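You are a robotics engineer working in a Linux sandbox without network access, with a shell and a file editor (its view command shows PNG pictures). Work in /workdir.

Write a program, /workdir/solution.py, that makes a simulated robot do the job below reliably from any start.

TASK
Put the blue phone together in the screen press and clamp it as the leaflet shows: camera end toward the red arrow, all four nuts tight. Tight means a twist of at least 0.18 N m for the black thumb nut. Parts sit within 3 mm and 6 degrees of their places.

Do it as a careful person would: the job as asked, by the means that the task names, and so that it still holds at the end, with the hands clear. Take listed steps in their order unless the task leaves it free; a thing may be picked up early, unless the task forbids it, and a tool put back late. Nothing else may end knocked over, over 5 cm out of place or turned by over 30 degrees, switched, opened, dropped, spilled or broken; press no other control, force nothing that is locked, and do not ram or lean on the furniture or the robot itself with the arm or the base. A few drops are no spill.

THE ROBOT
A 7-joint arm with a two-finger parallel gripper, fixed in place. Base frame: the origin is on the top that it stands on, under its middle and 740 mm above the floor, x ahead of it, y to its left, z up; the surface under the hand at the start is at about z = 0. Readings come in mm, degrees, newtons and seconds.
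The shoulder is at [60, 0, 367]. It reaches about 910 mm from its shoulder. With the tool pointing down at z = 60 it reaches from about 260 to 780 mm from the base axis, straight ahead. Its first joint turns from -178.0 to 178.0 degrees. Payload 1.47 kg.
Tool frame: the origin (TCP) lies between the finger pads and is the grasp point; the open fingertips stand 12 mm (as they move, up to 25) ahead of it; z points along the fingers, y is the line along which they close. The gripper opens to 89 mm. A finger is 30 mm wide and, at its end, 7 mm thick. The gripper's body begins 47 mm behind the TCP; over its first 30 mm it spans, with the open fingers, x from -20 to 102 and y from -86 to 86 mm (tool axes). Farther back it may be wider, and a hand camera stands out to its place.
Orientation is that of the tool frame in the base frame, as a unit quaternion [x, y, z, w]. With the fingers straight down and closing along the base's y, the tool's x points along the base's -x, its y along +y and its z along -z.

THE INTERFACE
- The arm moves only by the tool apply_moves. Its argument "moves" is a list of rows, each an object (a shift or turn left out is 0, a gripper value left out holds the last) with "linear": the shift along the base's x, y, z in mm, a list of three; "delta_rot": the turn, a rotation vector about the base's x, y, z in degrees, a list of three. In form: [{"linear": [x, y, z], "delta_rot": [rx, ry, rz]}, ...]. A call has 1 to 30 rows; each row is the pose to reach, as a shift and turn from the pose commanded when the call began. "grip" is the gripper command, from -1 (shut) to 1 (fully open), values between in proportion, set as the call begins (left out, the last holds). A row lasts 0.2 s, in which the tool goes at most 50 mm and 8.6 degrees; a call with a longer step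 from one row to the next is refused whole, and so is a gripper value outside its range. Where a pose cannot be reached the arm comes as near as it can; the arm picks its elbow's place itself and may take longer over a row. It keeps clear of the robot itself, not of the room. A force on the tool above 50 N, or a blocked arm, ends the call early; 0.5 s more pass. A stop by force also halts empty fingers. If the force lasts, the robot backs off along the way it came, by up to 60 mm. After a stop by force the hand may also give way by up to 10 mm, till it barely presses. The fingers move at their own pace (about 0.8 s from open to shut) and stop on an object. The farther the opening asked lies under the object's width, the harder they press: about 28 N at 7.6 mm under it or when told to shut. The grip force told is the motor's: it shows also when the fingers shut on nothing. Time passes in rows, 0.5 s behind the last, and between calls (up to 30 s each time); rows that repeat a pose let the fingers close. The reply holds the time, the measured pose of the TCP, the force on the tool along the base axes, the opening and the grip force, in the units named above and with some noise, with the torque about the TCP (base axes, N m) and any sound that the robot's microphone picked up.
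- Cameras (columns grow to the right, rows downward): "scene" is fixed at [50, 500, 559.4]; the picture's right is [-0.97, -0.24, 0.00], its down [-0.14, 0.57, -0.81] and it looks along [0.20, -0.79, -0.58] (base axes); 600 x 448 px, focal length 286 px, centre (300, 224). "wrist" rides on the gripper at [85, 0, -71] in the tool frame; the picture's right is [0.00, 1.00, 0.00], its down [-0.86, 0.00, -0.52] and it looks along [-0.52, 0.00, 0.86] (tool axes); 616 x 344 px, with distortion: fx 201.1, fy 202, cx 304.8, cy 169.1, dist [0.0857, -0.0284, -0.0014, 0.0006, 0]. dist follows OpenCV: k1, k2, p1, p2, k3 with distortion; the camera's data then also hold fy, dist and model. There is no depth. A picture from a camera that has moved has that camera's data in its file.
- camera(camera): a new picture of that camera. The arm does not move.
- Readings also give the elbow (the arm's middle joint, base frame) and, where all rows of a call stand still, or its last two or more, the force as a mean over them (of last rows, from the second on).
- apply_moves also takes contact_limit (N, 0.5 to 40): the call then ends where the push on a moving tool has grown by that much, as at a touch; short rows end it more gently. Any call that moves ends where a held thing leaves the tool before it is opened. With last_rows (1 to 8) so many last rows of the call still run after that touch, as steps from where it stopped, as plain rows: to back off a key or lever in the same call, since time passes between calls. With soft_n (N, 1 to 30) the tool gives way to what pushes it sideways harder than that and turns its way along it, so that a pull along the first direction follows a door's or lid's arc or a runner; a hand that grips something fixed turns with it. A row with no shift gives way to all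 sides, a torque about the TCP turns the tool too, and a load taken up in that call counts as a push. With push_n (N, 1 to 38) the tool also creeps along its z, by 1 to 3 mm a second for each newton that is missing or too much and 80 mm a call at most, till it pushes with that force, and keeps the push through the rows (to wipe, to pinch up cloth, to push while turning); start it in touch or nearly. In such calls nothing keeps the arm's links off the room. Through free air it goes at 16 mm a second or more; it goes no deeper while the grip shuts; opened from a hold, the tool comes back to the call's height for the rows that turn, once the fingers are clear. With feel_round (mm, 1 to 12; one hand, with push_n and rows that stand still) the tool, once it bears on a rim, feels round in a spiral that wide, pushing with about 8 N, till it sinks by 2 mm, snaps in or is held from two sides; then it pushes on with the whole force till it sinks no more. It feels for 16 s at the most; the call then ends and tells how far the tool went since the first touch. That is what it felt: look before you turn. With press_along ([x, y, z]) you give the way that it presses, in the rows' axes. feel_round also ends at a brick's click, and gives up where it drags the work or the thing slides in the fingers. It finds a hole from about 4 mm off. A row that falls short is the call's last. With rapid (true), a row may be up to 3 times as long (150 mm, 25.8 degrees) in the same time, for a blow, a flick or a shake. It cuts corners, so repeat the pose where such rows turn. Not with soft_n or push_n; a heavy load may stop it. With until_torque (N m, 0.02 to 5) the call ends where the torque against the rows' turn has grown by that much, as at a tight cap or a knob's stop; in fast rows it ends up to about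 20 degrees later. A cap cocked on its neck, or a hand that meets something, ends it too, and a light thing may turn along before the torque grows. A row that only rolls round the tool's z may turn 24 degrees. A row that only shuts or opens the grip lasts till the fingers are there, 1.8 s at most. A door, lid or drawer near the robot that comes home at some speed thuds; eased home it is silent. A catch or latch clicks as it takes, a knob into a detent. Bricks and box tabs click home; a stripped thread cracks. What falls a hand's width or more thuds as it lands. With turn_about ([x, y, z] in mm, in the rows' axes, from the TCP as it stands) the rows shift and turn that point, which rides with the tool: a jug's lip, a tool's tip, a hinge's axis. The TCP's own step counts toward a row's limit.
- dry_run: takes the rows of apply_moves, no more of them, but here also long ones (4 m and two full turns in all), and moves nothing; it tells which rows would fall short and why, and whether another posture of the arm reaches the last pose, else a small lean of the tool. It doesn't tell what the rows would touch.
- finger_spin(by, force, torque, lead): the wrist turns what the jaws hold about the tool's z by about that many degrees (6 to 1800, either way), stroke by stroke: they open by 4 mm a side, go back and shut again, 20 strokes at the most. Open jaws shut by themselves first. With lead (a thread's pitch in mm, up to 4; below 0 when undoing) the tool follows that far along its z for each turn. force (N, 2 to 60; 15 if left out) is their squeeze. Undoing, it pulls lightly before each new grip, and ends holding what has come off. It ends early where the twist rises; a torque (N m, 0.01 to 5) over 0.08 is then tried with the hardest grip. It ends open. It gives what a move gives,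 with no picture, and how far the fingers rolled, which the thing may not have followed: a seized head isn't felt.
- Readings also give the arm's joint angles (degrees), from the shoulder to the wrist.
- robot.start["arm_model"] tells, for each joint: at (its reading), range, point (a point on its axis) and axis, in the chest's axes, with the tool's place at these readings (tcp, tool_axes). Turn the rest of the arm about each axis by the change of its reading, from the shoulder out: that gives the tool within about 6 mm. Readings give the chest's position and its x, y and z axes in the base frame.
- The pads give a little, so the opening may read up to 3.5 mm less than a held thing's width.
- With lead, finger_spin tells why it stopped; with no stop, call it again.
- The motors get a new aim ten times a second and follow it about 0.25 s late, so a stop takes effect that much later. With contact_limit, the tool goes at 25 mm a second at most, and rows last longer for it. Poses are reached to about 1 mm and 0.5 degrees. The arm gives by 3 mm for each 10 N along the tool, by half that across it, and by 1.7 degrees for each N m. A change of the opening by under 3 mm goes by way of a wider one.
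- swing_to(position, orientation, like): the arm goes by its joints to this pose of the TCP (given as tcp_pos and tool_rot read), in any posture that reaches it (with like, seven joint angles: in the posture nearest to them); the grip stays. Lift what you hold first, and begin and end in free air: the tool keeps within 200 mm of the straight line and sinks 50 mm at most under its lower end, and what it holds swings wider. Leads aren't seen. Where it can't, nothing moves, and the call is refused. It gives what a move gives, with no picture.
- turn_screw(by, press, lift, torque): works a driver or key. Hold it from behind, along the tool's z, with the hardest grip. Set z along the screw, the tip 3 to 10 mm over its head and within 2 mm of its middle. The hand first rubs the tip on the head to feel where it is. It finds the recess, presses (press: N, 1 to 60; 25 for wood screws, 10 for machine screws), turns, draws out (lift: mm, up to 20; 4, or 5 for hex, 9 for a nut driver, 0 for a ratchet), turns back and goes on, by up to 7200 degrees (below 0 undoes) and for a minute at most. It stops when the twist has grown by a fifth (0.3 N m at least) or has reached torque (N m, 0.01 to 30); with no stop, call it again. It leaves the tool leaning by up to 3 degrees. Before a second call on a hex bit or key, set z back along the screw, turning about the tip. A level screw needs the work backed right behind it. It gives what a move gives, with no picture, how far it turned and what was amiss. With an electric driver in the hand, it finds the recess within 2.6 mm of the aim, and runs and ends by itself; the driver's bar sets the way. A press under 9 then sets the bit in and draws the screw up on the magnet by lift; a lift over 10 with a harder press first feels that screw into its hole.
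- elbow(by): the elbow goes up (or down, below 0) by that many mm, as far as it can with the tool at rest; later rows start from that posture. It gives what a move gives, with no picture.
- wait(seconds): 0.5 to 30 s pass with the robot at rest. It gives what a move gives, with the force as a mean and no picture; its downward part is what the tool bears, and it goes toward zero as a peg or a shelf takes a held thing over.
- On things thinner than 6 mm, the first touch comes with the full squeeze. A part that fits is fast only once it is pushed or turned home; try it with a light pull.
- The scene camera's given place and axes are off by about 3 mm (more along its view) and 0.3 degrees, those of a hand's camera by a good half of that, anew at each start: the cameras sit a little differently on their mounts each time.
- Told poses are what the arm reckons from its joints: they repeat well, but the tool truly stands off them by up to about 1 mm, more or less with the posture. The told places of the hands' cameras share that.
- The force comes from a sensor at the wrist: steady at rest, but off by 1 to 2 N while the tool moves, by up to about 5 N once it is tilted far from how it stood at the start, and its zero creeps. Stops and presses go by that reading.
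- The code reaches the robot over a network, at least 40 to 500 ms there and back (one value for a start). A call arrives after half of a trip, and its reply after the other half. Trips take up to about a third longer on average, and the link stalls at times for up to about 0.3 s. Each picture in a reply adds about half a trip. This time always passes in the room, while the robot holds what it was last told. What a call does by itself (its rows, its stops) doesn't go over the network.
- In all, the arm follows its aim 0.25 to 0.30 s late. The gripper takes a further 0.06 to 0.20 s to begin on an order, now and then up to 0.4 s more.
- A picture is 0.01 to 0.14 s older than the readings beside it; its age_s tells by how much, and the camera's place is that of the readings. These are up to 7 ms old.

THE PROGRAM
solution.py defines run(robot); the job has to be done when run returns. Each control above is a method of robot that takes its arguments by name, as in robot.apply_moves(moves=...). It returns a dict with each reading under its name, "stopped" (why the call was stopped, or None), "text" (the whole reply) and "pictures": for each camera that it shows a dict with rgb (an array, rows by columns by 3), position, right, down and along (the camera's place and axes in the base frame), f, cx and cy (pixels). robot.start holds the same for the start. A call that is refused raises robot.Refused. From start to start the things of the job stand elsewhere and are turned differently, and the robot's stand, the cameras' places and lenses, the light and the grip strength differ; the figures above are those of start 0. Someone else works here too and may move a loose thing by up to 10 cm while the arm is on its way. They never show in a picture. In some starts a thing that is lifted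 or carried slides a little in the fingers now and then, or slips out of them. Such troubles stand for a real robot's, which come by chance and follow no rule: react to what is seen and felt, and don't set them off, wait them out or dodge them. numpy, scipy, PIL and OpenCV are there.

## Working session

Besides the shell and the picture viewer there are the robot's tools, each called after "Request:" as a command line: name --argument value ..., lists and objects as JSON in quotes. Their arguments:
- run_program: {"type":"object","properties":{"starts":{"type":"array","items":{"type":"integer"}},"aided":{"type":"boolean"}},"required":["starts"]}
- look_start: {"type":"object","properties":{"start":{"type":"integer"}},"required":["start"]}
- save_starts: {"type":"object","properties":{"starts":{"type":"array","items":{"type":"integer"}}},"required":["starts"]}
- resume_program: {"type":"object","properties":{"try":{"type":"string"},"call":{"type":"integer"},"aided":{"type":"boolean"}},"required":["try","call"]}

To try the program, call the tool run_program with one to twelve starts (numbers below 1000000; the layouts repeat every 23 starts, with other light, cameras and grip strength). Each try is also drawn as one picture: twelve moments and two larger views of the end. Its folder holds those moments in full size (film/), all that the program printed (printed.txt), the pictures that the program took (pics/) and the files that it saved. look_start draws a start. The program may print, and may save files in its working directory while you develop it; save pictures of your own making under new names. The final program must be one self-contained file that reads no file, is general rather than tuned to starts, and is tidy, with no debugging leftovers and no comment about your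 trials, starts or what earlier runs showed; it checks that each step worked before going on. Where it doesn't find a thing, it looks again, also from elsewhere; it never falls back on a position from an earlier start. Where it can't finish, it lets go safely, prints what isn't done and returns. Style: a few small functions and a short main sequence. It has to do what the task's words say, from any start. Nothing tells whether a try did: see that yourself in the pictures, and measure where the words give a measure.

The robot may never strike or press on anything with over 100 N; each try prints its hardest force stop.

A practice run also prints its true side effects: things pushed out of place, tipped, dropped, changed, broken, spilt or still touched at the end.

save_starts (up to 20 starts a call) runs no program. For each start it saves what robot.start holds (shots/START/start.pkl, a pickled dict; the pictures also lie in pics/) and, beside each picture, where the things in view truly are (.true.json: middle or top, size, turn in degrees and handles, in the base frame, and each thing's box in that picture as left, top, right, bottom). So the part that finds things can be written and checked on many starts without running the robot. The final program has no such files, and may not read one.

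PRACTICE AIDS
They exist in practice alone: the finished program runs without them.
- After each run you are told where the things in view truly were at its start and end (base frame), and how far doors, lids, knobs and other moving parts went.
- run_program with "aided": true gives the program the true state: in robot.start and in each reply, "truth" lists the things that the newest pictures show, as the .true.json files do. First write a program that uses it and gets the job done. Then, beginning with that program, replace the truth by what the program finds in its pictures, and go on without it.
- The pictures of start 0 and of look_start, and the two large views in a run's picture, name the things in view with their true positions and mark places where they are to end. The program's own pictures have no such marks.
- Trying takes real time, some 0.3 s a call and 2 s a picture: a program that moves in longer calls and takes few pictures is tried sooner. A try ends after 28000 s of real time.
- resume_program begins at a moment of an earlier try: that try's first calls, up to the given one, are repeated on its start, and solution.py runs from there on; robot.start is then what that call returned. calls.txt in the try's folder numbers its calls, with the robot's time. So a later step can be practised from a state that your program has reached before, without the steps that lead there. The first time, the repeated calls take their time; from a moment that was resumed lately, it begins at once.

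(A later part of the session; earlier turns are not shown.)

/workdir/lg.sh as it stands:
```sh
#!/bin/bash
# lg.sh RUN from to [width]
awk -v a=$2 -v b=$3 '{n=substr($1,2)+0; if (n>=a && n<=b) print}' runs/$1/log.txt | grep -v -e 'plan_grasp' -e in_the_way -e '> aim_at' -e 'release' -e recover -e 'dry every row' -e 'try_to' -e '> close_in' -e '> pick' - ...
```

```bash
cd /workdir && ./lg.sh 039_start141 567 575 150; ./lg.sh 039_start141 595 603 150; ./lg.sh 039_start111 732 766 150; ./lg.sh 039_start111 881 889 150
```

```text
[567] look (360.9,81.8,170.0 y-75.1 t148.9)
[567] hold (0.1,0.0,27.9 y105.0 t180.0) change [-0.1 -0. 0. -0. 0. -0. ]
[567] < aim_at_seat (280.1,59.2,83.3 y15.1 t180.0)
[568] mv 1 {'cl': 6} 983.8 [280.1,59.1,96.1] F [-0.6,-0.4,-0.2] op 25.6 25.4 j57 19 -12 M 0.03 
[569] mv 8 {'cl': 4} 985.5 [279.9,59.2,89.3] F [-0.5,1.0,0.5] op 25.6 25.6 j57 17 -10 M 0.01 row 5: touch
[569] > spin_tight (280.1,59.2,83.3 y15.1 t180.0) (0.0,-0.0,27.9 y105.0 t180.0) 
[570] mv 15 {} 989.2 [280.3,58.3,88.9] F [-0.2,0.3,-0.5] op 25.6 25.4 j57 7 -92 M -0.25 
[571] mv 3 {'grip': -1.0} 990.4 [280.2,58.3,88.9] F [0.7,-1.1,-1.8] op 25.6 25.4 j57 7 -92 M -0.06 
[572] mv 6 {} 992.2 [279.9,58.4,88.8] F [-1.2,0.2,-0.6] op 25.6 24.9 j57 10 -63 M 0.04 
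[573] mv 3 {'grip': -0.15} 993.7 [279.9,58.4,88.8] F [-0.6,0.0,-0.2] op 37.6 0.1 j57 9 -63 M 0.03 
[574] mv 3 {} 994.9 [280.1,58.7,123.4] F [-0.8,-0.5,-0.4] op 37.6 0.0 j57 12 -65 M 0.03 
[574] < spin_tight True
[575] look (304.7,140.0,194.9 y-18.0 t149.1)
[595] mv 1 {'cl': 6} 1029.0 [199.9,230.8,95.5] F [-0.6,-0.4,-0.6] op 26.0 24.0 j57 3 -4 M 0.03 
[596] mv 8 {'cl': 4} 1030.7 [199.8,230.9,88.9] F [-2.3,0.4,1.6] op 26.0 24.3 j57 -4 1 M 0.0 row 6: touch
[596] > spin_tight (200.1,231.5,82.9 y60.0 t180.0) (-0.3,0.0,27.5 y135.0 t180.0) 
[597] mv 15 {} 1034.4 [199.9,231.1,88.9] F [-0.8,-0.8,0.4] op 25.6 23.1 j57 -6 -82 M -0.22 
[598] mv 3 {'grip': -1.0} 1035.6 [199.9,231.1,88.9] F [-2.2,0.0,2.9] op 25.6 23.7 j57 -7 -82 M -0.07 
[599] mv 6 {} 1037.4 [200.0,231.2,88.8] F [0.0,-0.8,-0.3] op 25.6 23.6 j57 -5 -53 M 0.02 
[600] mv 1 {} 1038.4 [200.0,231.2,88.8] F [-0.7,-0.1,-1.0] op 25.6 23.8 j57 -5 -50 M 0.05 
[601] mv 3 {'grip': -0.15} 1040.1 [200.0,231.2,88.7] F [-0.6,-0.4,-0.1] op 37.6 0.0 j57 -5 -50 M 0.03 
[602] mv 3 {} 1041.3 [199.6,231.6,124.1] F [-0.9,-0.2,-0.1] op 37.6 0.0 j57 16 -65 M 0.03 
[602] < spin_tight True
[603] look (164.0,309.3,194.9 y23.6 t148.7)
[732] mv 1 {'cl': 6} 1252.6 [475.3,-148.8,95.3] F [-0.7,-0.5,0.2] op 25.6 24.9 j57 -27 14 M -0.03 
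[733] mv 8 {'cl': 4} 1254.3 [474.9,-149.4,89.4] F [-1.3,-1.0,0.7] op 25.6 25.0 j57 -28 15 M -0.04 row 5: touch
[733] > spin_tight (474.8,-149.4,83.1 y-15.0 t180.0) (-0.4,0.0,27.7 y-0.0 t180.0) 
[734] mv 15 {} 1258.0 [474.6,-149.0,89.4] F [-1.8,-0.1,0.8] op 25.9 24.9 j57 -45 -56 M -0.26 
[735] mv 3 {'grip': -1.0} 1259.2 [474.5,-149.0,89.4] F [-1.6,-0.4,0.3] op 25.9 25.5 j57 -45 -56 M -0.18 
[736] mv 6 {} 1261.0 [474.7,-149.0,89.3] F [-0.9,-1.2,0.1] op 25.9 25.4 j57 -38 -30 M 0.0 
[737] mv 1 {} 1261.9 [474.8,-149.1,89.3] F [-0.8,-1.0,0.0] op 25.9 25.3 j57 -38 -27 M -0.01 
[738] mv 1 {} 1262.7 [474.8,-149.1,89.3] F [-0.6,-0.5,0.1] op 25.9 25.4 j57 -38 -25 M -0.01 
[739] mv 1 {} 1263.5 [474.8,-149.1,89.3] F [-0.6,-0.6,0.3] op 25.9 25.0 j57 -37 -22 M -0.01 
[740] mv 1 {} 1264.4 [474.8,-149.1,89.2] F [-0.6,-0.6,0.0] op 25.9 25.3 j57 -37 -19 M -0.01 
[741] mv 1 {} 1265.2 [474.8,-149.1,89.2] F [-0.8,-0.8,0.2] op 25.9 25.3 j57 -36 -16 M -0.02 
[742] mv 1 {} 1266.0 [474.8,-149.1,89.2] F [-0.9,-0.8,0.3] op 25.9 25.3 j57 -36 -14 M -0.01 
[743] mv 1 {} 1266.9 [474.8,-149.1,89.2] F [0.1,-2.2,-0.1] op 25.9 25.0 j57 -36 -11 M -0.01 
[744] mv 1 {} 1267.7 [474.8,-149.2,89.2] F [-0.5,-1.5,0.2] op 25.9 24.8 j57 -35 -8 M -0.03 
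[745] mv 1 {} 1268.6 [474.8,-149.2,89.2] F [0.7,-2.9,-0.6] op 25.9 25.2 j57 -34 -6 M -0.01 
[746] mv 1 {} 1269.4 [474.8,-149.2,89.2] F [0.4,-3.2,-0.7] op 25.9 24.8 j57 -33 -4 M -0.01 
[747] mv 1 {} 1270.2 [474.8,-149.2,89.2] F [0.6,-3.2,-0.8] op 25.9 25.3 j57 -33 -1 M -0.01 
[748] mv 1 {} 1271.1 [474.8,-149.2,89.2] F [0.7,-2.9,-0.8] op 25.9 25.3 j57 -32 1 M -0.01 
[749] mv 1 {} 1271.9 [474.8,-149.2,89.2] F [0.2,-3.2,-0.6] op 25.9 25.2 j57 -32 3 M 0.0 
[750] mv 1 {} 1272.7 [474.8,-149.2,89.2] F [0.4,-3.4,-0.4] op 25.9 24.8 j57 -32 6 M 0.0 
[751] mv 1 {} 1273.6 [474.8,-149.3,89.2] F [0.2,-3.2,-0.5] op 25.9 25.8 j57 -31 9 M -0.01 
[752] mv 1 {} 1274.4 [474.8,-149.3,89.1] F [0.3,-3.4,-0.5] op 25.9 24.5 j57 -31 12 M -0.01 
[753] mv 1 {} 1275.3 [474.7,-149.3,89.1] F [-0.1,-3.2,0.4] op 25.9 24.9 j57 -30 14 M -0.01 
[754] mv 1 {} 1276.1 [474.7,-149.4,89.1] F [0.1,-3.5,-0.1] op 25.9 25.3 j57 -28 16 M 0.0 
[755] mv 1 {} 1276.9 [474.6,-149.4,89.1] F [0.5,-3.4,-0.8] op 25.9 25.3 j57 -28 18 M -0.03 
[756] mv 1 {} 1277.8 [474.6,-149.4,89.1] F [0.5,-3.6,-0.6] op 25.9 25.8 j57 -27 21 M -0.02 
[757] mv 1 {} 1278.6 [474.6,-149.4,89.1] F [0.4,-3.4,-0.5] op 25.9 25.0 j57 -27 24 M 0.0 
[758] mv 1 {} 1279.5 [474.7,-149.5,89.1] F [0.4,-3.4,-0.8] op 25.9 25.4 j57 -26 26 M 0.0 
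[759] mv 1 {} 1280.3 [474.6,-149.5,89.1] F [0.6,-3.4,-0.7] op 25.9 25.1 j57 -26 29 M -0.02 
[760] mv 1 {} 1281.2 [474.6,-149.5,89.1] F [-1.3,-4.2,0.1] op 25.9 24.8 j57 -26 32 M -0.01 
[761] mv 1 {} 1282.0 [474.6,-149.5,89.0] F [-1.3,-4.0,0.3] op 25.9 24.8 j57 -25 34 M 0.0 
[762] mv 1 {} 1282.8 [474.6,-149.5,89.0] F [-1.4,-4.1,0.4] op 25.9 24.6 j57 -25 37 M -0.01 
[763] mv 1 {} 1283.7 [474.6,-149.5,89.0] F [-1.4,-4.2,0.5] op 25.9 25.2 j57 -24 40 M 0.01 
[764] mv 3 {'grip': -0.15} 1285.1 [474.7,-148.7,88.7] F [-1.1,-0.8,0.1] op 37.6 0.0 j57 -23 39 M -0.03 
[765] mv 3 {} 1286.3 [474.3,-148.6,123.2] F [-0.7,-0.5,0.2] op 37.6 0.1 j57 -18 36 M -0.03 
[765] < spin_tight True
[766] look (536.4,-204.6,196.3 y-132.3 t149.1)
[881] mv 1 {'cl': 6} 1427.0 [412.4,-199.5,97.4] F [-0.9,-0.9,-0.1] op 25.9 25.6 j57 -68 56 M 0.04 
[882] mv 8 {'cl': 4} 1428.6 [412.8,-200.2,92.5] F [-0.9,-0.9,0.2] op 25.9 25.8 j57 -77 63 M 0.04 row 5: touch
[882] > spin_tight (411.0,-201.8,84.8 y-30.0 t164.0) (-0.7,0.0,30.4 y-61.0 t164.0) 
[883] mv 16 {} 1432.4 [413.6,-212.8,92.2] F [0.4,-3.1,-1.3] op 25.9 25.6 j57 -55 -62 M -0.26 
[884] mv 3 {'grip': -1.0} 1433.7 [413.6,-212.8,92.2] F [0.7,-3.4,-1.4] op 25.9 26.1 j57 -55 -62 M -0.24 
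[885] mv 6 {} 1435.5 [411.0,-209.7,92.2] F [-0.2,-3.7,-0.4] op 25.9 25.5 j57 -58 -29 M -0.01 
[886] mv 3 {'grip': -0.15} 1437.0 [410.5,-208.8,92.1] F [-0.9,-0.9,0.1] op 38.1 0.2 j57 -59 -29 M -0.02 
[887] mv 3 {} 1438.2 [401.7,-213.1,125.0] F [-0.7,-1.3,0.0] op 38.1 0.0 j57 -52 -34 M 0.0 
[888] elbow 0 {'by': 200} 1440.5 [402.2,-214.0,125.3] F [-0.8,-0.9,0.1] op 38.1 0.0 j57 35 -98 M -0.01 
[888] < spin_tight True
[889] look (453.8,-182.9,218.6 y-59.8 t165.1)
```

```bash
cd /workdir && ./lg.sh 039_start141 817 937 150 | grep mv | awk '{printf "%s ", $0; print ""}' | sed -e 's/ j57 [-0-9]* [-0-9]*//' | cut -c1-110
```

```text
[817] mv 8 {'cl': 4} 1442.4 [279.4,231.2,89.9] F [-0.1,-1.8,-0.6] op 25.6 23.9 M 0.03 row 5: touch 
[818] mv 16 {} 1446.3 [279.9,231.5,89.4] F [0.9,-3.5,0.4] op 25.6 23.4 M 0.03  
[819] mv 3 {'grip': -1.0} 1447.5 [279.9,231.5,89.4] F [0.8,-3.7,0.5] op 25.6 23.2 M 0.03  
[820] mv 6 {} 1449.3 [280.0,231.1,89.3] F [0.8,-3.0,-1.3] op 25.6 23.2 M 0.02  
[821] mv 6 {} 1451.2 [279.9,231.1,89.2] F [0.7,-3.9,0.6] op 25.6 23.6 M 0.03  
[822] mv 6 {} 1453.0 [279.8,231.1,89.1] F [1.0,-3.7,-0.2] op 25.6 23.0 M 0.05  
[823] mv 6 {} 1454.8 [279.8,231.2,89.0] F [1.2,-3.7,-0.1] op 25.6 23.3 M 0.05  
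[824] mv 6 {} 1456.7 [279.8,231.3,88.9] F [1.5,-3.9,0.8] op 25.6 23.2 M 0.04  
[825] mv 3 {} 1457.9 [280.1,231.6,88.6] F [0.9,-3.1,-0.2] op 25.6 23.1 M 0.05  
[826] mv 3 {'grip': -0.15} 1459.5 [279.4,232.2,88.6] F [-0.8,-0.4,0.2] op 37.6 0.1 M 0.03  
[827] mv 30 {} 1466.2 [279.2,231.9,89.1] F [-0.7,-0.4,-0.1] op 37.6 0.0 M 0.03  
[828] mv 3 {'grip': -1.0} 1467.8 [279.3,232.0,89.1] F [-0.6,0.0,0.5] op 25.6 28.3 M 0.06  
[829] mv 6 {} 1469.6 [279.9,232.3,89.1] F [-0.3,-0.2,-0.6] op 25.6 27.9 M 0.03  
[830] mv 6 {} 1471.5 [280.4,232.1,89.2] F [2.3,0.5,-0.1] op 25.6 27.7 M 0.05  
[831] mv 6 {} 1473.3 [280.8,231.7,89.1] F [3.4,-1.7,0.0] op 25.6 27.7 M 0.05  
[832] mv 6 {} 1475.2 [281.0,231.1,89.1] F [3.5,-1.4,-0.4] op 25.6 28.0 M 0.05  
[833] mv 6 {} 1477.1 [280.8,230.7,89.0] F [4.6,-2.3,-0.2] op 25.6 26.9 M 0.05  
[834] mv 3 {} 1478.3 [280.8,230.6,89.1] F [2.9,-3.6,-0.3] op 25.6 27.9 M 0.05  
[835] mv 3 {'grip': -0.15} 1480.3 [280.8,230.6,89.0] F [-1.0,-0.2,-0.2] op 37.6 0.1 M 0.02  
[836] mv 30 {} 1487.0 [279.7,232.0,88.5] F [-0.5,-0.6,-0.1] op 37.6 0.1 M 0.03  
[837] mv 3 {'grip': -1.0} 1488.6 [279.7,231.6,88.5] F [-1.3,-1.6,0.4] op 26.0 27.6 M 0.03  
[838] mv 6 {} 1490.4 [280.0,231.8,88.4] F [-0.9,-0.8,-0.5] op 26.0 28.4 M 0.04  
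[839] mv 6 {} 1492.3 [280.3,231.8,88.2] F [2.0,-1.7,-0.4] op 26.0 28.3 M 0.04  
[840] mv 6 {} 1494.1 [280.5,231.5,88.1] F [2.5,-1.8,-0.3] op 26.0 27.8 M 0.03  
[841] mv 6 {} 1495.9 [280.7,231.0,88.3] F [2.1,-2.3,-0.1] op 25.6 28.2 M 0.03  
[842] mv 6 {} 1497.8 [280.6,230.7,88.2] F [1.3,-1.8,0.1] op 25.6 27.6 M 0.04  
[843] mv 3 {} 1499.1 [280.4,230.6,88.2] F [2.1,-4.0,0.4] op 25.6 27.8 M 0.05  
[844] mv 3 {'grip': -0.15} 1501.2 [280.4,230.6,88.1] F [-0.5,-0.2,-0.1] op 37.6 0.1 M 0.03  
[845] mv 30 {} 1507.8 [279.7,231.9,88.7] F [-0.4,-0.5,-0.1] op 38.0 0.2 M 0.02  
[846] mv 3 {'grip': -1.0} 1509.6 [279.5,231.9,88.2] F [-0.5,-0.4,0.0] op 26.0 28.2 M 0.03  
[847] mv 6 {} 1511.4 [279.8,232.3,88.0] F [-0.1,-0.2,-0.7] op 26.0 27.8 M 0.03  
[848] mv 6 {} 1513.2 [280.3,232.1,88.0] F [1.8,0.5,-0.4] op 26.0 28.0 M 0.05  
[849] mv 6 {} 1515.2 [280.9,231.8,88.0] F [3.1,-1.2,-0.6] op 26.0 27.8 M 0.05  
[850] mv 6 {} 1517.0 [280.9,231.3,88.0] F [3.5,-0.5,-0.4] op 26.0 28.0 M 0.04  
[851] mv 6 {} 1518.8 [280.7,230.9,87.9] F [5.2,-2.7,-0.3] op 26.0 28.9 M 0.05  
[852] mv 3 {} 1520.1 [280.3,230.4,87.8] F [4.8,-2.7,-0.1] op 26.0 28.2 M 0.04  
[853] mv 3 {'grip': -0.15} 1522.1 [280.4,230.4,87.8] F [-0.4,0.0,-0.2] op 38.0 0.2 M 0.02  
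[854] mv 30 {} 1528.8 [278.9,231.7,87.6] F [-0.7,-0.5,-0.4] op 38.0 0.0 M 0.02  
[855] mv 3 {'grip': -1.0} 1530.4 [279.1,232.1,87.7] F [-0.6,-0.5,-0.1] op 26.0 27.8 M 0.04  
[856] mv 6 {} 1532.2 [279.7,232.1,87.8] F [1.4,0.5,-0.2] op 26.0 28.0 M 0.03  
[857] mv 6 {} 1534.0 [280.5,232.2,87.6] F [1.5,0.5,-0.6] op 26.0 28.2 M 0.04  
[858] mv 6 {} 1535.8 [280.9,231.8,87.5] F [3.7,-0.9,-0.6] op 26.0 27.9 M 0.06  
[859] mv 6 {} 1537.7 [280.9,231.2,87.6] F [3.5,-1.1,-0.2] op 26.0 28.1 M 0.05  
[860] mv 6 {} 1539.5 [280.8,230.8,87.5] F [3.7,-3.1,-0.2] op 26.0 27.9 M 0.03  
[861] mv 3 {} 1540.7 [280.6,230.5,87.1] F [5.3,-2.2,-0.6] op 26.0 27.7 M 0.04  
[862] mv 3 {'grip': -0.15} 1542.8 [280.7,230.5,87.1] F [-0.7,-0.5,-0.2] op 38.0 0.1 M 0.02  
[863] mv 30 {} 1549.5 [279.0,232.0,87.4] F [-0.3,-0.3,-0.6] op 38.0 0.1 M 0.03  
[864] mv 3 {'grip': -1.0} 1551.1 [279.2,232.1,87.5] F [-0.1,-0.1,0.1] op 26.0 27.8 M 0.05  
[865] mv 6 {} 1552.9 [279.9,232.1,87.4] F [1.6,0.5,-0.6] op 26.0 27.5 M 0.05  
[866] mv 6 {} 1554.8 [280.4,232.3,87.2] F [1.8,1.1,-0.4] op 26.0 28.0 M 0.05  
[867] mv 6 {} 1556.6 [280.8,232.0,87.0] F [3.8,-1.3,-0.2] op 26.0 28.1 M 0.05  
[868] mv 6 {} 1558.4 [281.0,231.3,87.0] F [5.0,-2.7,-0.4] op 26.0 28.1 M 0.05  
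[869] mv 6 {} 1560.2 [280.8,230.8,86.9] F [4.9,-2.9,-0.1] op 26.0 27.6 M 0.04  
[870] mv 3 {} 1561.5 [280.4,230.5,86.9] F [4.8,-2.0,-0.3] op 26.0 28.1 M 0.04  
[871] mv 3 {'grip': -0.15} 1563.5 [280.5,230.5,86.9] F [-0.6,-0.2,-0.3] op 38.0 0.0 M 0.03  
[872] mv 30 {} 1570.2 [279.2,231.7,86.6] F [-0.7,-0.3,-0.2] op 38.0 0.1 M 0.02  
[873] mv 3 {'grip': -1.0} 1571.8 [279.3,231.9,86.7] F [-0.5,-0.2,0.1] op 25.6 27.6 M 0.0  
[874] mv 6 {} 1573.6 [279.6,231.8,86.5] F [1.6,1.6,-0.4] op 25.6 28.1 M 0.01  
[875] mv 6 {} 1575.4 [280.2,232.1,86.5] F [2.9,-1.7,-0.2] op 25.6 27.9 M 0.05  
[876] mv 6 {} 1577.3 [280.6,231.8,86.3] F [3.5,-1.8,0.0] op 25.6 27.4 M 0.04  
[877] mv 6 {} 1579.2 [281.0,231.3,86.1] F [4.0,-2.4,-0.2] op 25.6 28.0 M 0.03  
[878] mv 6 {} 1581.0 [280.8,230.8,86.0] F [4.3,-2.7,-0.3] op 25.6 27.4 M 0.04  
[879] mv 3 {} 1582.3 [280.6,230.6,86.1] F [4.6,-3.6,-0.4] op 25.6 28.2 M 0.06  
[880] mv 3 {'grip': -0.15} 1584.3 [280.6,230.6,86.0] F [-0.7,-0.1,-0.3] op 37.6 0.1 M 0.03  
[881] mv 30 {} 1591.0 [278.7,232.4,85.9] F [-0.8,-0.1,-0.3] op 37.6 0.1 M 0.03  
[882] mv 3 {'grip': -1.0} 1592.6 [279.0,232.4,86.1] F [-0.3,-0.4,-0.2] op 25.6 28.1 M 0.01  
[883] mv 6 {} 1594.4 [279.9,232.7,86.2] F [2.1,0.8,0.0] op 25.6 28.5 M 0.04  
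[884] mv 6 {} 1596.2 [280.6,232.5,85.9] F [3.8,2.0,-0.3] op 25.6 28.0 M 0.05  
[885] mv 6 {} 1598.1 [281.1,232.1,85.8] F [5.2,-0.4,-0.3] op 25.6 28.3 M 0.05  
[886] mv 6 {} 1599.9 [280.9,231.4,85.6] F [6.0,-2.4,-0.4] op 25.6 27.9 M 0.06  
[887] mv 6 {} 1601.7 [281.0,230.4,85.6] F [4.6,-3.3,-0.2] op 25.6 28.0 M 0.05  
[888] mv 3 {} 1603.0 [280.8,230.2,85.6] F [5.5,-3.7,-0.4] op 25.6 27.9 M 0.06  
[889] mv 3 {'grip': -0.15} 1604.8 [280.8,230.2,85.6] F [-0.9,-0.1,-0.3] op 37.6 0.1 M 0.02  
[890] mv 30 {} 1611.4 [278.6,232.0,85.7] F [-1.0,-0.3,-0.3] op 37.6 0.0 M 0.03  
[891] mv 3 {'grip': -1.0} 1613.0 [278.8,232.3,85.7] F [0.8,0.7,-0.2] op 25.6 27.8 M 0.06  
[892] mv 6 {} 1614.9 [279.5,232.4,85.6] F [1.5,2.2,-0.2] op 25.6 27.6 M 0.01  
[893] mv 6 {} 1616.7 [280.3,232.6,85.6] F [3.5,2.7,-0.3] op 25.6 28.1 M 0.06  
[894] mv 6 {} 1618.5 [281.2,232.2,85.4] F [5.6,-0.2,-0.4] op 25.6 27.7 M 0.06  
[895] mv 6 {} 1620.4 [281.1,231.5,85.4] F [6.1,-2.0,-0.4] op 25.6 27.8 M 0.02  
[896] mv 6 {} 1622.2 [281.1,230.7,85.3] F [4.8,-2.2,-0.5] op 25.6 27.9 M 0.03  
[897] mv 3 {} 1623.4 [280.9,230.4,85.2] F [4.9,-1.6,-0.2] op 25.6 28.1 M 0.05  
[898] mv 3 {'grip': -0.15} 1625.5 [281.0,230.4,85.2] F [-0.7,-0.6,-0.4] op 38.4 0.1 M 0.03  
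[899] mv 30 {} 1632.1 [278.5,232.0,85.1] F [-0.6,-0.4,-0.3] op 38.4 0.1 M 0.04  
[900] mv 3 {'grip': -1.0} 1633.7 [279.0,232.2,85.2] F [1.4,2.1,-0.3] op 26.0 27.8 M 0.03  
[901] mv 6 {} 1635.6 [279.5,232.6,84.8] F [0.3,1.4,0.3] op 26.0 28.1 M 0.06  
[902] mv 6 {} 1637.4 [280.1,232.3,84.8] F [3.7,2.6,-0.2] op 26.0 27.8 M 0.04  
[903] mv 6 {} 1639.2 [280.6,231.9,84.8] F [4.8,0.6,-0.7] op 26.0 27.7 M 0.05  
[904] mv 6 {} 1641.0 [281.0,231.5,84.6] F [6.6,-2.1,-0.2] op 26.0 27.7 M 0.04  
[905] mv 6 {} 1642.9 [280.8,230.6,84.7] F [4.6,-2.3,-0.2] op 26.0 27.9 M 0.05  
[906] mv 3 {} 1644.1 [280.6,230.4,84.7] F [5.2,-2.3,0.0] op 26.0 27.8 M 0.04  
[907] mv 3 {'grip': -0.15} 1646.6 [280.7,230.5,84.7] F [-0.5,-0.1,-0.1] op 37.6 0.1 M 0.03  
[908] mv 30 {} 1653.2 [278.7,231.7,84.6] F [-0.7,-0.3,-0.4] op 37.6 0.1 M 0.03  
[909] mv 3 {'grip': -1.0} 1654.8 [279.1,232.0,84.8] F [0.7,0.9,0.0] op 26.0 28.0 M 0.06  
[910] mv 6 {} 1656.7 [279.6,232.5,84.7] F [1.5,1.6,-0.1] op 26.0 27.9 M 0.06  
[911] mv 6 {} 1658.5 [280.5,232.3,84.6] F [3.9,2.7,-0.2] op 26.0 27.6 M 0.04  
[912] mv 6 {} 1660.3 [281.0,231.9,84.9] F [5.5,0.6,-0.4] op 26.0 28.0 M 0.03  
[913] mv 6 {} 1662.4 [281.3,231.4,84.6] F [6.4,-0.7,-0.2] op 26.0 27.7 M 0.05  
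[914] mv 6 {} 1664.2 [281.0,230.7,84.3] F [6.1,-1.5,-0.5] op 26.0 28.4 M 0.05  
[915] mv 3 {} 1665.4 [280.9,230.5,84.3] F [4.4,-3.0,-0.2] op 26.0 27.9 M 0.04  
[916] mv 3 {'grip': -0.15} 1667.5 [280.9,230.5,84.3] F [-0.8,-0.3,-0.5] op 38.4 0.1 M 0.03  
[917] mv 30 {} 1674.1 [278.3,232.3,84.6] F [-0.9,-0.4,-0.2] op 38.4 0.0 M 0.03  
[918] mv 3 {'grip': -1.0} 1675.7 [278.6,232.6,84.7] F [0.0,0.9,-0.2] op 26.0 27.7 M 0.01  
[919] mv 6 {} 1677.5 [279.3,233.1,84.4] F [0.2,4.8,-0.1] op 26.0 28.1 M 0.06  
[920] mv 6 {} 1679.4 [280.5,233.2,84.3] F [3.2,2.9,-0.7] op 26.0 27.9 M 0.06  
[921] mv 6 {} 1681.2 [281.5,232.5,84.0] F [6.2,1.4,-0.3] op 26.0 28.5 M 0.06  
[922] mv 6 {} 1683.1 [282.1,231.3,84.0] F [7.4,-1.7,-0.6] op 26.0 27.9 M 0.06  
[923] mv 6 {} 1684.9 [281.7,230.4,84.0] F [6.9,-3.7,-0.6] op 26.0 28.3 M 0.03  
[924] mv 3 {} 1686.1 [281.3,230.0,84.0] F [6.2,-2.8,-0.4] op 26.0 27.6 M 0.03  
[925] mv 3 {'grip': -0.15} 1688.2 [281.4,230.0,84.0] F [-0.5,0.1,-0.1] op 37.6 0.1 M 0.03  
[926] mv 30 {} 1694.8 [278.3,232.0,83.6] F [-0.6,-0.4,-0.6] op 37.6 0.1 M 0.03  
[927] mv 3 {'grip': -1.0} 1696.5 [278.7,232.4,83.6] F [1.2,1.6,-0.3] op 26.0 27.9 M 0.04  
[928] mv 6 {} 1698.3 [279.5,233.1,83.6] F [2.9,2.1,-0.5] op 26.0 27.7 M 0.09  
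[929] mv 6 {} 1700.1 [280.2,232.2,83.6] F [5.0,0.8,-0.5] op 25.6 28.0 M 0.19  
[930] mv 1 {} 1700.9 [280.1,232.0,83.6] F [4.6,1.3,-0.5] op 25.6 27.9 M 0.25  
[931] mv 1 {} 1701.8 [280.1,231.9,83.6] F [4.7,-0.1,-0.3] op 25.6 27.9 M 0.24  
[932] mv 1 {} 1702.6 [280.1,231.7,83.7] F [4.9,1.0,-0.2] op 25.6 27.9 M 0.29  
[933] mv 1 {} 1703.4 [280.1,231.7,83.7] F [4.8,-0.2,-0.4] op 25.6 28.0 M 0.29  
[934] mv 1 {} 1704.3 [280.1,231.9,83.9] F [3.6,-1.3,-0.4] op 25.6 27.6 M 0.22  
[935] mv 1 {} 1705.1 [280.2,231.8,83.9] F [3.9,-0.3,-0.5] op 25.6 27.4 M 0.3  
[936] mv 3 {'grip': -0.15} 1706.7 [278.6,231.7,83.1] F [-0.8,-0.3,-0.5] op 37.6 0.0 M 0.03  
[937] mv 3 {} 1708.0 [278.5,232.4,118.6] F [-0.4,-0.5,-0.2] op 37.6 0.1 M 0.03  
```

```bash
cd /workdir && ./lg.sh 039_start95 874 901 130; ./lg.sh 039_start95 1073 1100 130;  ./lg.sh 039_start95 1215 1236 130
```

```text
[874] mv 2 {'cl': 6} 1694.2 [204.5,61.4,100.9] F [0.7,0.4,0.3] op 26.0 25.2 j57 -8 0 M 0.01 
[875] look (293.9,112.0,147.7 y-59.8 t133.2)
[875] hold (1.0,0.0,30.5 y-149.0 t164.0) change [ 0.3 0. 0. 0. 0. -0. ]
[875] < aim_at_seat (206.4,62.7,85.1 y30.0 t164.0)
[876] mv 1 {'cl': 6} 1695.4 [204.8,61.5,98.8] F [0.4,0.6,0.2] op 26.0 24.7 j57 -8 0 M 0.03 
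[877] mv 8 {'cl': 4} 1697.1 [204.9,62.0,91.1] F [1.5,0.7,-0.4] op 25.5 25.7 j57 -7 0 M 0.0  row 6: touch
[877] > spin_tight (206.4,62.7,85.1 y30.0 t164.0) (1.2,0.0,30.5 y-149.0 t164.0) 
[878] mv 10 {} 1699.8 [200.0,66.0,90.9] F [-1.7,1.8,0.1] op 26.0 25.6 j57 -36 -20 M -0.2 
[879] mv 3 {'grip': -1.0} 1701.0 [200.0,66.0,90.9] F [-1.7,1.0,-0.1] op 26.0 25.1 j57 -37 -20 M -0.12 
[880] mv 6 {} 1702.9 [203.5,65.0,90.8] F [-2.7,2.3,0.6] op 26.0 25.2 j57 -22 -8 M 0.0 
[881] mv 1 {} 1703.8 [203.8,64.8,90.8] F [0.3,0.0,0.3] op 26.0 25.9 j57 -20 -7 M 0.02 
[882] mv 1 {} 1704.6 [203.9,64.5,90.8] F [1.4,-0.3,1.3] op 26.0 25.3 j57 -19 -6 M 0.02 
[883] mv 1 {} 1705.5 [204.1,64.3,90.8] F [1.0,-0.3,0.7] op 26.0 25.5 j57 -18 -5 M 0.02 
[884] mv 1 {} 1706.3 [204.4,64.0,90.8] F [0.4,0.5,1.0] op 26.0 25.1 j57 -16 -3 M 0.04 
[885] mv 1 {} 1707.2 [204.8,63.8,90.7] F [-2.0,2.4,1.3] op 26.0 24.9 j57 -15 -2 M 0.03 
[886] mv 1 {} 1708.1 [205.0,63.6,90.7] F [0.5,0.0,0.3] op 26.0 25.2 j57 -14 -1 M 0.02 
[887] mv 1 {} 1708.9 [205.1,63.3,90.7] F [0.6,-0.1,0.2] op 26.0 25.8 j57 -12 0 M 0.05 
[888] mv 1 {} 1709.8 [205.6,63.1,90.7] F [1.0,-0.4,0.1] op 26.0 25.1 j57 -11 0 M 0.04 
[889] mv 1 {} 1710.7 [205.8,62.8,90.7] F [0.7,0.4,0.9] op 26.0 25.0 j57 -10 2 M 0.06 
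[890] mv 1 {} 1711.5 [205.8,62.3,90.8] F [0.8,0.3,-0.1] op 26.0 25.7 j57 -9 3 M 0.06 
[891] mv 1 {} 1712.4 [206.1,61.9,90.7] F [-2.0,1.7,1.6] op 26.0 25.1 j57 -7 4 M 0.04 
[892] mv 1 {} 1713.2 [206.2,61.5,90.6] F [0.5,-0.3,0.4] op 26.0 25.5 j57 -6 5 M 0.05 
[893] mv 1 {} 1714.1 [206.3,61.2,90.6] F [0.9,-0.4,0.7] op 26.0 25.3 j57 -5 6 M 0.06 
[894] mv 1 {} 1715.0 [206.3,61.0,90.5] F [1.0,-0.4,0.4] op 26.0 25.3 j57 -4 8 M 0.06 
[895] mv 1 {} 1715.8 [206.4,60.7,90.5] F [1.1,-0.5,0.2] op 26.0 25.1 j57 -3 9 M 0.04 
[896] mv 1 {} 1716.7 [206.7,60.4,90.7] F [1.0,-0.6,0.4] op 26.0 25.3 j57 -1 10 M 0.06 
[897] mv 1 {} 1717.5 [206.8,60.0,90.7] F [-1.6,1.6,1.3] op 26.0 25.2 j57 0 11 M 0.06 
[898] mv 3 {'grip': -0.15} 1719.0 [206.7,60.0,90.6] F [0.8,0.7,0.3] op 37.6 0.1 j57 0 11 M 0.05 
[899] mv 3 {} 1720.3 [216.0,60.6,124.5] F [0.5,0.9,0.0] op 37.6 0.2 j57 -4 14 M 0.04 
[899] < spin_tight True
[900] look (318.6,70.7,170.3 y-83.8 t132.7)
[1074] mv 22 {} 2085.8 [215.3,65.0,117.8] F [0.8,1.5,-0.1] op 37.6 0.1 j57 16 -5 M 0.05 
[1075] mv 9 {'cl': 4} 2088.3 [205.9,61.9,84.6] F [0.6,1.5,0.2] op 37.6 0.1 j57 14 -3 M 0.06 
[1075] > spin_tight (206.5,60.8,84.3 y15.0 t164.0) (1.4,-0.0,29.7 y0.0 t164.0) 
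[1076] mv 13 {} 2091.5 [199.7,67.6,84.8] F [0.8,1.9,0.0] op 37.6 0.0 j57 -33 -22 M -0.02 
[1077] mv 3 {'grip': -1.0} 2093.2 [200.0,67.4,84.8] F [2.9,1.9,1.5] op 25.5 28.1 j57 -33 -22 M -0.01 
[1078] mv 6 {} 2095.1 [204.3,66.1,84.7] F [5.2,0.1,0.4] op 25.5 28.0 j57 -18 -11 M 0.08 
[1079] mv 6 {} 2096.9 [207.3,62.3,84.6] F [6.3,-3.4,-0.1] op 25.5 28.1 j57 -2 0 M 0.12 
[1080] mv 6 {} 2098.8 [207.8,57.8,84.5] F [6.6,-9.6,-0.1] op 25.5 28.2 j57 12 13 M 0.19 
[1081] mv 1 {} 2099.6 [207.7,57.4,84.5] F [5.5,-8.7,0.0] op 25.5 28.8 j57 13 15 M 0.16 
[1082] mv 1 {} 2100.5 [207.7,56.9,84.5] F [4.8,-8.1,0.8] op 25.5 27.7 j57 14 16 M 0.17 
[1083] mv 1 {} 2101.4 [207.6,56.5,84.5] F [5.2,-7.3,0.2] op 25.5 28.0 j57 15 17 M 0.15 
[1084] mv 1 {} 2102.2 [207.5,56.2,84.4] F [5.1,-9.2,0.7] op 25.5 27.4 j57 17 19 M 0.14 
[1085] mv 1 {} 2103.1 [207.3,55.7,84.4] F [5.3,-8.7,1.3] op 25.5 27.8 j57 18 19 M 0.14 
[1086] mv 1 {} 2103.9 [207.2,55.4,84.4] F [4.8,-9.0,2.4] op 25.5 27.8 j57 19 21 M 0.13 
[1087] mv 1 {} 2104.8 [207.0,55.0,84.4] F [4.0,-6.9,2.4] op 25.5 27.6 j57 21 22 M 0.13 
[1088] mv 1 {} 2105.7 [206.9,54.6,84.3] F [4.2,-7.5,1.4] op 25.5 27.2 j57 23 23 M 0.14 
[1089] mv 1 {} 2106.8 [206.7,54.3,84.2] F [4.4,-12.8,4.0] op 25.5 28.0 j57 22 26 M 0.19 
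[1090] mv 1 {} 2107.7 [206.8,54.3,84.2] F [3.8,-12.1,6.1] op 25.5 27.9 j57 22 26 M 0.12 
[1091] mv 1 {} 2108.6 [206.8,54.3,84.2] F [3.8,-11.2,4.5] op 25.5 27.9 j57 22 26 M 0.12 
[1092] mv 3 {'grip': -0.15} 2110.4 [206.8,54.3,84.2] F [0.4,1.4,0.1] op 38.5 0.0 j57 22 26 M 0.07 
[1093] mv 21 {} 2115.3 [197.9,68.0,83.9] F [0.8,1.5,0.2] op 38.5 0.1 j57 -33 -22 M -0.03 
[1094] mv 3 {'grip': -1.0} 2116.9 [200.1,68.9,84.5] F [4.1,1.0,0.1] op 26.0 27.9 j57 -33 -22 M 0.05 
[1095] mv 6 {} 2118.8 [204.8,67.1,84.5] F [8.7,-3.3,0.4] op 26.0 27.8 j57 -18 -11 M 0.17 
[1096] mv 1 {} 2119.7 [205.2,66.7,84.5] F [10.0,-4.0,0.2] op 26.0 28.2 j57 -16 -10 M 0.16 
[1097] mv 1 {} 2120.6 [205.6,66.6,84.5] F [8.8,-3.6,0.1] op 26.0 28.1 j57 -15 -9 M 0.18 
[1098] mv 1 {} 2121.4 [205.9,66.2,84.5] F [8.6,-3.9,0.3] op 26.0 27.9 j57 -14 -7 M 0.15 
[1099] mv 1 {} 2122.3 [206.4,65.7,84.4] F [9.0,-4.0,0.1] op 26.0 27.9 j57 -12 -6 M 0.15 
[1100] mv 1 {} 2123.1 [206.7,65.3,84.4] F [8.0,-4.0,0.2] op 26.0 28.2 j57 -11 -5 M 0.16 
[1215] mv 3 {'grip': -0.15} 2274.5 [200.0,65.7,84.4] F [0.4,2.1,0.5] op 37.6 0.1 j57 -36 -21 M 0.0 
[1216] mv 1 {} 2275.4 [205.6,68.3,85.3] F [-0.6,1.9,1.1] op 37.6 0.8 j57 -38 -19 M 0.0 
[1217] mv 3 {'grip': -1.0} 2277.0 [200.1,66.1,84.4] F [-11.6,3.4,5.4] op 25.5 27.6 j57 -36 -20 M -0.1 
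[1218] mv 3 {'grip': -0.15} 2279.1 [200.0,66.1,84.4] F [0.3,2.3,0.5] op 37.6 0.1 j57 -37 -20 M 0.0 
[1219] mv 1 {} 2280.0 [206.0,67.8,85.3] F [-0.4,2.1,0.9] op 37.6 0.2 j57 -38 -20 M -0.01 
[1220] mv 3 {'grip': -1.0} 2281.7 [200.1,66.4,84.1] F [-12.4,5.0,5.1] op 25.5 27.7 j57 -37 -20 M -0.13 
[1221] mv 3 {'grip': -0.15} 2283.7 [199.9,66.4,84.0] F [-0.2,1.7,0.1] op 38.5 0.0 j57 -37 -20 M 0.02 
[1222] mv 1 {} 2284.7 [205.9,67.1,85.8] F [-0.2,1.8,-0.2] op 38.5 0.3 j57 -38 -20 M 0.0 
[1223] mv 3 {'grip': -1.0} 2286.3 [199.9,64.8,84.6] F [-12.4,4.3,3.3] op 26.0 28.0 j57 -37 -21 M -0.07 
[1224] mv 3 {'grip': -0.15} 2288.4 [199.8,64.8,84.6] F [0.3,2.0,0.6] op 38.5 0.1 j57 -37 -21 M 0.0 
[1225] mv 1 {} 2289.3 [206.4,68.6,85.4] F [-1.0,1.3,1.0] op 38.5 0.9 j57 -37 -20 M 0.01 
[1226] mv 3 {'grip': -1.0} 2290.9 [200.2,66.0,84.2] F [-12.3,3.2,5.9] op 25.5 28.5 j57 -36 -20 M -0.08 
[1227] mv 3 {'grip': -0.15} 2293.0 [200.1,66.0,84.2] F [0.4,1.9,0.7] op 38.5 0.0 j57 -36 -20 M 0.0 
[1228] mv 3 {} 2294.3 [206.9,78.7,118.7] F [0.3,2.4,0.3] op 38.5 0.1 j57 -24 -27 M 0.0 
[1228] < spin_tight False
[1228] < tighten False
[1228] > tighten  
[1229] mv 3 {'grip': -0.15} 2295.6 [207.1,78.7,118.5] F [0.2,2.5,0.3] op 38.5 0.0 j57 -24 -27 M 0.0 
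[1231] mv 16 {} 2299.7 [215.9,62.5,118.0] F [0.6,2.2,0.3] op 38.5 0.1 j57 -3 7 M 0.1 
[1232] mv 9 {'cl': 4} 2302.1 [206.3,60.3,84.7] F [0.5,2.1,0.3] op 38.5 0.1 j57 0 5 M 0.1 
[1232] > spin_tight (206.5,60.8,84.3 y15.0 t164.0) (1.4,-0.0,29.7 y0.0 t164.0) 
[1233] mv 13 {} 2305.4 [200.4,65.9,84.3] F [0.5,2.1,0.2] op 38.5 0.0 j57 -38 -20 M -0.01 
[1234] mv 3 {'grip': -1.0} 2307.0 [200.1,65.8,84.1] F [-1.2,2.1,0.7] op 25.5 27.6 j57 -37 -20 M 0.01 
[1235] mv 6 {} 2308.9 [203.5,64.7,84.1] F [-3.3,4.1,0.4] op 25.5 28.1 j57 -20 -10 M 0.04 
[1236] mv 6 {} 2310.8 [206.0,61.5,84.1] F [-2.4,3.2,0.3] op 25.5 27.6 j57 -4 2 M 0.11 
[1236] ! spin_tight RuntimeError('dev cap')
[1236] ! tighten RuntimeError('dev cap')
[1236] end plate(240.6,144.2,38.2 y90.0 t0.0)s0.67 (0.8,0.8,38.2 y-180.0 t0.0) True
[1236] end block(266.7,85.5,11.4 y-90.2 t0.0)s0.47 (59.5,26.8,11.4 y-0.3 t0.0) True
[1236] end block(212.3,204.4,12.1 y90.5 t0.0)s0.49 (-59.4,-27.5,12.1 y-179.5 t0.0) True
[1236] end block(212.4,85.9,12.0 y178.8 t0.0)s0.53 (59.1,-27.5,12.0 y-91.2 t0.0) True
[1236] end block(267.6,203.9,11.5 y0.5 t0.0)s0.44 (-58.8,27.8,11.5 y90.5 t0.0) True
[1236] end pad(241.2,144.7,11.4 y89.9 t0.0)s0.89 (0.3,1.4,11.4 y179.8 t0.0) True
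[1236] end body(240.0,147.2,19.7 y-89.4 t0.0)s0.65 (-2.2,0.2,19.7 y0.5 t0.0) True
[1236] end battery(236.8,157.0,21.3 y-85.1 t0.0)s0.51 (-12.0,-3.0,21.3 y4.8 t0.0) True
[1236] end board(239.7,106.8,21.3 y-89.2 t0.0)s0.55 (38.3,-0.2,21.3 y0.7 t0.0) True
[1236] end screen(239.2,144.1,26.9 y-89.8 t0.0)s0.82 (0.9,-0.7,26.9 y0.1 t0.0) True
[1236] end pad(239.6,145.8,29.7 y89.9 t0.0)s0.86 (-0.8,-0.2,29.7 y179.8 t0.0) True
[1236] end buffer(280.7,59.2,46.2 y14.8 t0.0)s0.77 (85.9,40.8,46.2 y104.8 t0.0) True
[1236] end buffer(199.3,230.6,46.3 y-44.7 t0.0)s0.74 (-85.6,-40.5,46.3 y45.2 t0.0) True
[1236] end buffer(199.5,59.5,46.3 y-75.3 t0.0)s0.68 (85.4,-40.4,46.3 y14.7 t0.0) True
[1236] end buffer(281.2,230.9,46.4 y44.8 t0.0)s0.72 (-85.8,41.4,46.4 y134.7 t0.0) True
[1236] end nut(279.9,59.2,55.1 y75.2 t0.0)s0.51 (85.9,40.1,55.1 y165.1 t0.0) True
[1236] end nut(200.4,230.8,55.2 y-30.2 t0.0)s0.55 (-85.8,-39.4,55.2 y59.8 t0.0) True
[1236] end nut(199.1,59.3,55.5 y-179.7 t0.0)s0.52 (85.7,-40.8,55.5 y-89.7 t0.0) True
[1236] end nut(280.6,230.5,55.3 y0.0 t0.0)s0.46 (-85.4,40.8,55.3 y90.0 t0.0) True
```

```bash
cd /workdir && ./lg.sh 039_start95 1100 1216 260 | grep -v "mv 1 {} .*M [-0-9.]* *$" | sed -e 's/ op / /' | cut -c1-230 | head -70
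```

```text
[1128] mv 3 {'grip': -0.15} 2148.8 [207.4,54.1,84.2] F [0.7,1.6,0.0] 37.6 0.1 j57 23 22 M 0.09 
[1129] mv 21 {} 2153.6 [196.6,68.9,84.1] F [0.4,2.0,0.2] 37.6 0.1 j57 -31 -22 M -0.01 
[1130] mv 3 {'grip': -1.0} 2155.3 [200.0,70.2,84.9] F [8.6,-0.4,0.2] 26.0 27.9 j57 -32 -22 M 0.07 
[1131] mv 6 {} 2157.2 [205.6,68.1,84.8] F [-0.9,13.1,0.3] 26.0 27.8 j57 -18 -11 M -0.03 
[1132] mv 3 {'grip': -0.15} 2159.0 [205.6,68.1,84.7] F [0.2,2.4,0.4] 38.5 0.1 j57 -18 -11 M 0.05 
[1133] mv 6 {} 2160.9 [198.0,62.4,84.2] F [0.5,2.1,0.5] 38.5 0.1 j57 -38 -19 M -0.01 
[1134] mv 3 {'grip': -1.0} 2162.6 [199.9,63.7,84.3] F [4.1,0.8,0.3] 25.5 27.9 j57 -38 -19 M 0.02 
[1135] mv 6 {} 2164.4 [202.3,62.8,84.2] F [-0.4,-2.5,1.8] 25.5 27.5 j57 -21 -9 M 0.06 
[1136] mv 6 {} 2166.3 [203.9,60.9,84.3] F [-2.5,-1.5,3.8] 25.5 28.3 j57 -5 3 M 0.1 
[1159] mv 3 {'grip': -0.15} 2187.5 [203.5,56.4,83.8] F [0.3,2.0,-0.3] 38.5 0.0 j57 22 26 M 0.09 
[1160] mv 21 {} 2192.4 [202.5,64.5,84.4] F [0.2,1.8,0.5] 38.5 0.0 j57 -36 -22 M 0.01 
[1161] mv 3 {'grip': -1.0} 2194.0 [200.0,63.8,84.1] F [-4.6,2.8,2.4] 25.5 28.2 j57 -35 -23 M -0.02 
[1162] mv 6 {} 2195.9 [202.3,62.9,83.9] F [-5.5,4.0,0.1] 25.5 27.8 j57 -19 -11 M 0.04 
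[1163] mv 6 {} 2197.8 [203.9,60.8,83.8] F [-7.3,8.1,0.4] 25.5 27.9 j57 -3 0 M 0.03 
[1164] mv 6 {} 2199.6 [204.6,58.2,83.6] F [-7.9,13.7,0.0] 25.5 27.8 j57 11 13 M 0.07 
[1176] mv 3 {'grip': -0.15} 2211.4 [203.5,56.2,83.7] F [1.0,1.9,0.1] 38.5 0.1 j57 25 24 M 0.11 
[1177] mv 21 {} 2216.2 [204.1,63.3,84.5] F [0.8,2.1,0.8] 38.5 0.0 j57 -38 -21 M -0.02 
[1178] mv 3 {'grip': -1.0} 2217.9 [200.0,62.2,83.7] F [-8.0,3.6,3.5] 26.0 27.6 j57 -38 -22 M -0.05 
[1179] mv 3 {'grip': -0.15} 2220.0 [199.9,62.2,83.7] F [0.8,2.0,0.3] 38.5 0.0 j57 -38 -22 M -0.02 
[1181] mv 3 {'grip': -1.0} 2222.5 [200.1,65.1,84.6] F [-8.0,3.3,4.2] 25.5 27.4 j57 -36 -21 M -0.06 
[1182] mv 3 {'grip': -0.15} 2224.4 [200.0,65.1,84.6] F [0.6,2.2,0.4] 37.6 0.0 j57 -36 -21 M -0.01 
[1184] mv 3 {'grip': -1.0} 2226.9 [200.0,66.2,84.8] F [-9.5,4.8,2.9] 25.5 27.4 j57 -36 -21 M -0.06 
[1185] mv 3 {'grip': -0.15} 2229.0 [199.9,66.2,84.7] F [0.4,2.0,0.0] 37.6 0.1 j57 -36 -20 M -0.01 
[1187] mv 3 {'grip': -1.0} 2231.5 [200.0,65.8,83.9] F [-9.6,4.7,4.1] 25.5 27.3 j57 -37 -20 M -0.06 
[1188] mv 3 {'grip': -0.15} 2233.6 [200.0,65.8,83.9] F [0.6,2.0,0.4] 38.5 0.1 j57 -37 -20 M -0.01 
[1190] mv 3 {'grip': -1.0} 2236.1 [199.9,65.8,83.9] F [-10.0,4.6,3.8] 26.0 27.8 j57 -37 -19 M -0.08 
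[1191] mv 3 {'grip': -0.15} 2238.0 [199.8,65.8,83.9] F [0.4,2.3,0.3] 37.6 0.1 j57 -37 -19 M 0.0 
[1193] mv 3 {'grip': -1.0} 2240.6 [200.0,64.7,84.8] F [-12.3,3.5,7.3] 25.5 27.9 j57 -36 -21 M -0.08 
[1194] mv 3 {'grip': -0.15} 2242.7 [199.9,64.7,84.7] F [0.5,2.4,0.6] 38.5 0.1 j57 -36 -20 M -0.01 
[1196] mv 3 {'grip': -1.0} 2245.2 [200.1,66.2,83.7] F [-10.8,4.9,5.1] 25.5 27.9 j57 -37 -21 M -0.11 
[1197] mv 3 {'grip': -0.15} 2247.3 [200.0,66.2,83.6] F [0.5,2.0,0.3] 38.5 0.2 j57 -37 -20 M -0.02 
[1199] mv 3 {'grip': -1.0} 2249.8 [200.1,66.7,84.9] F [-11.4,5.0,4.9] 25.5 27.7 j57 -36 -20 M -0.09 
[1200] mv 3 {'grip': -0.15} 2251.9 [200.0,66.7,84.9] F [0.2,2.0,0.5] 38.5 0.0 j57 -36 -20 M 0.0 
[1202] mv 3 {'grip': -1.0} 2254.4 [200.3,65.2,83.7] F [-11.3,4.5,4.3] 26.0 28.2 j57 -37 -21 M -0.07 
[1203] mv 3 {'grip': -0.15} 2256.3 [200.1,65.2,83.7] F [0.7,1.9,0.3] 38.5 0.1 j57 -37 -20 M -0.01 
[1205] mv 3 {'grip': -1.0} 2258.8 [200.1,64.9,84.6] F [-11.1,3.6,6.0] 25.3 27.4 j57 -37 -20 M -0.09 
[1206] mv 3 {'grip': -0.15} 2260.7 [200.0,64.9,84.5] F [0.4,2.3,0.2] 37.6 0.0 j57 -37 -20 M 0.0 
[1208] mv 3 {'grip': -1.0} 2263.2 [200.2,66.6,83.5] F [-11.5,4.7,4.0] 25.5 28.3 j57 -36 -20 M -0.07 
[1209] mv 3 {'grip': -0.15} 2265.5 [200.1,66.6,83.4] F [0.3,1.6,0.5] 38.5 0.0 j57 -36 -20 M 0.01 
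[1211] mv 3 {'grip': -1.0} 2268.0 [200.2,65.2,84.6] F [-13.0,5.5,4.7] 25.5 27.5 j57 -36 -20 M -0.09 
[1212] mv 3 {'grip': -0.15} 2269.9 [200.0,65.2,84.6] F [0.1,2.3,0.4] 37.6 0.0 j57 -36 -20 M 0.01 
[1214] mv 3 {'grip': -1.0} 2272.4 [200.1,65.7,84.4] F [-11.3,3.9,4.4] 25.5 27.4 j57 -36 -21 M -0.08 
[1215] mv 3 {'grip': -0.15} 2274.5 [200.0,65.7,84.4] F [0.4,2.1,0.5] 37.6 0.1 j57 -36 -21 M 0.0 
```

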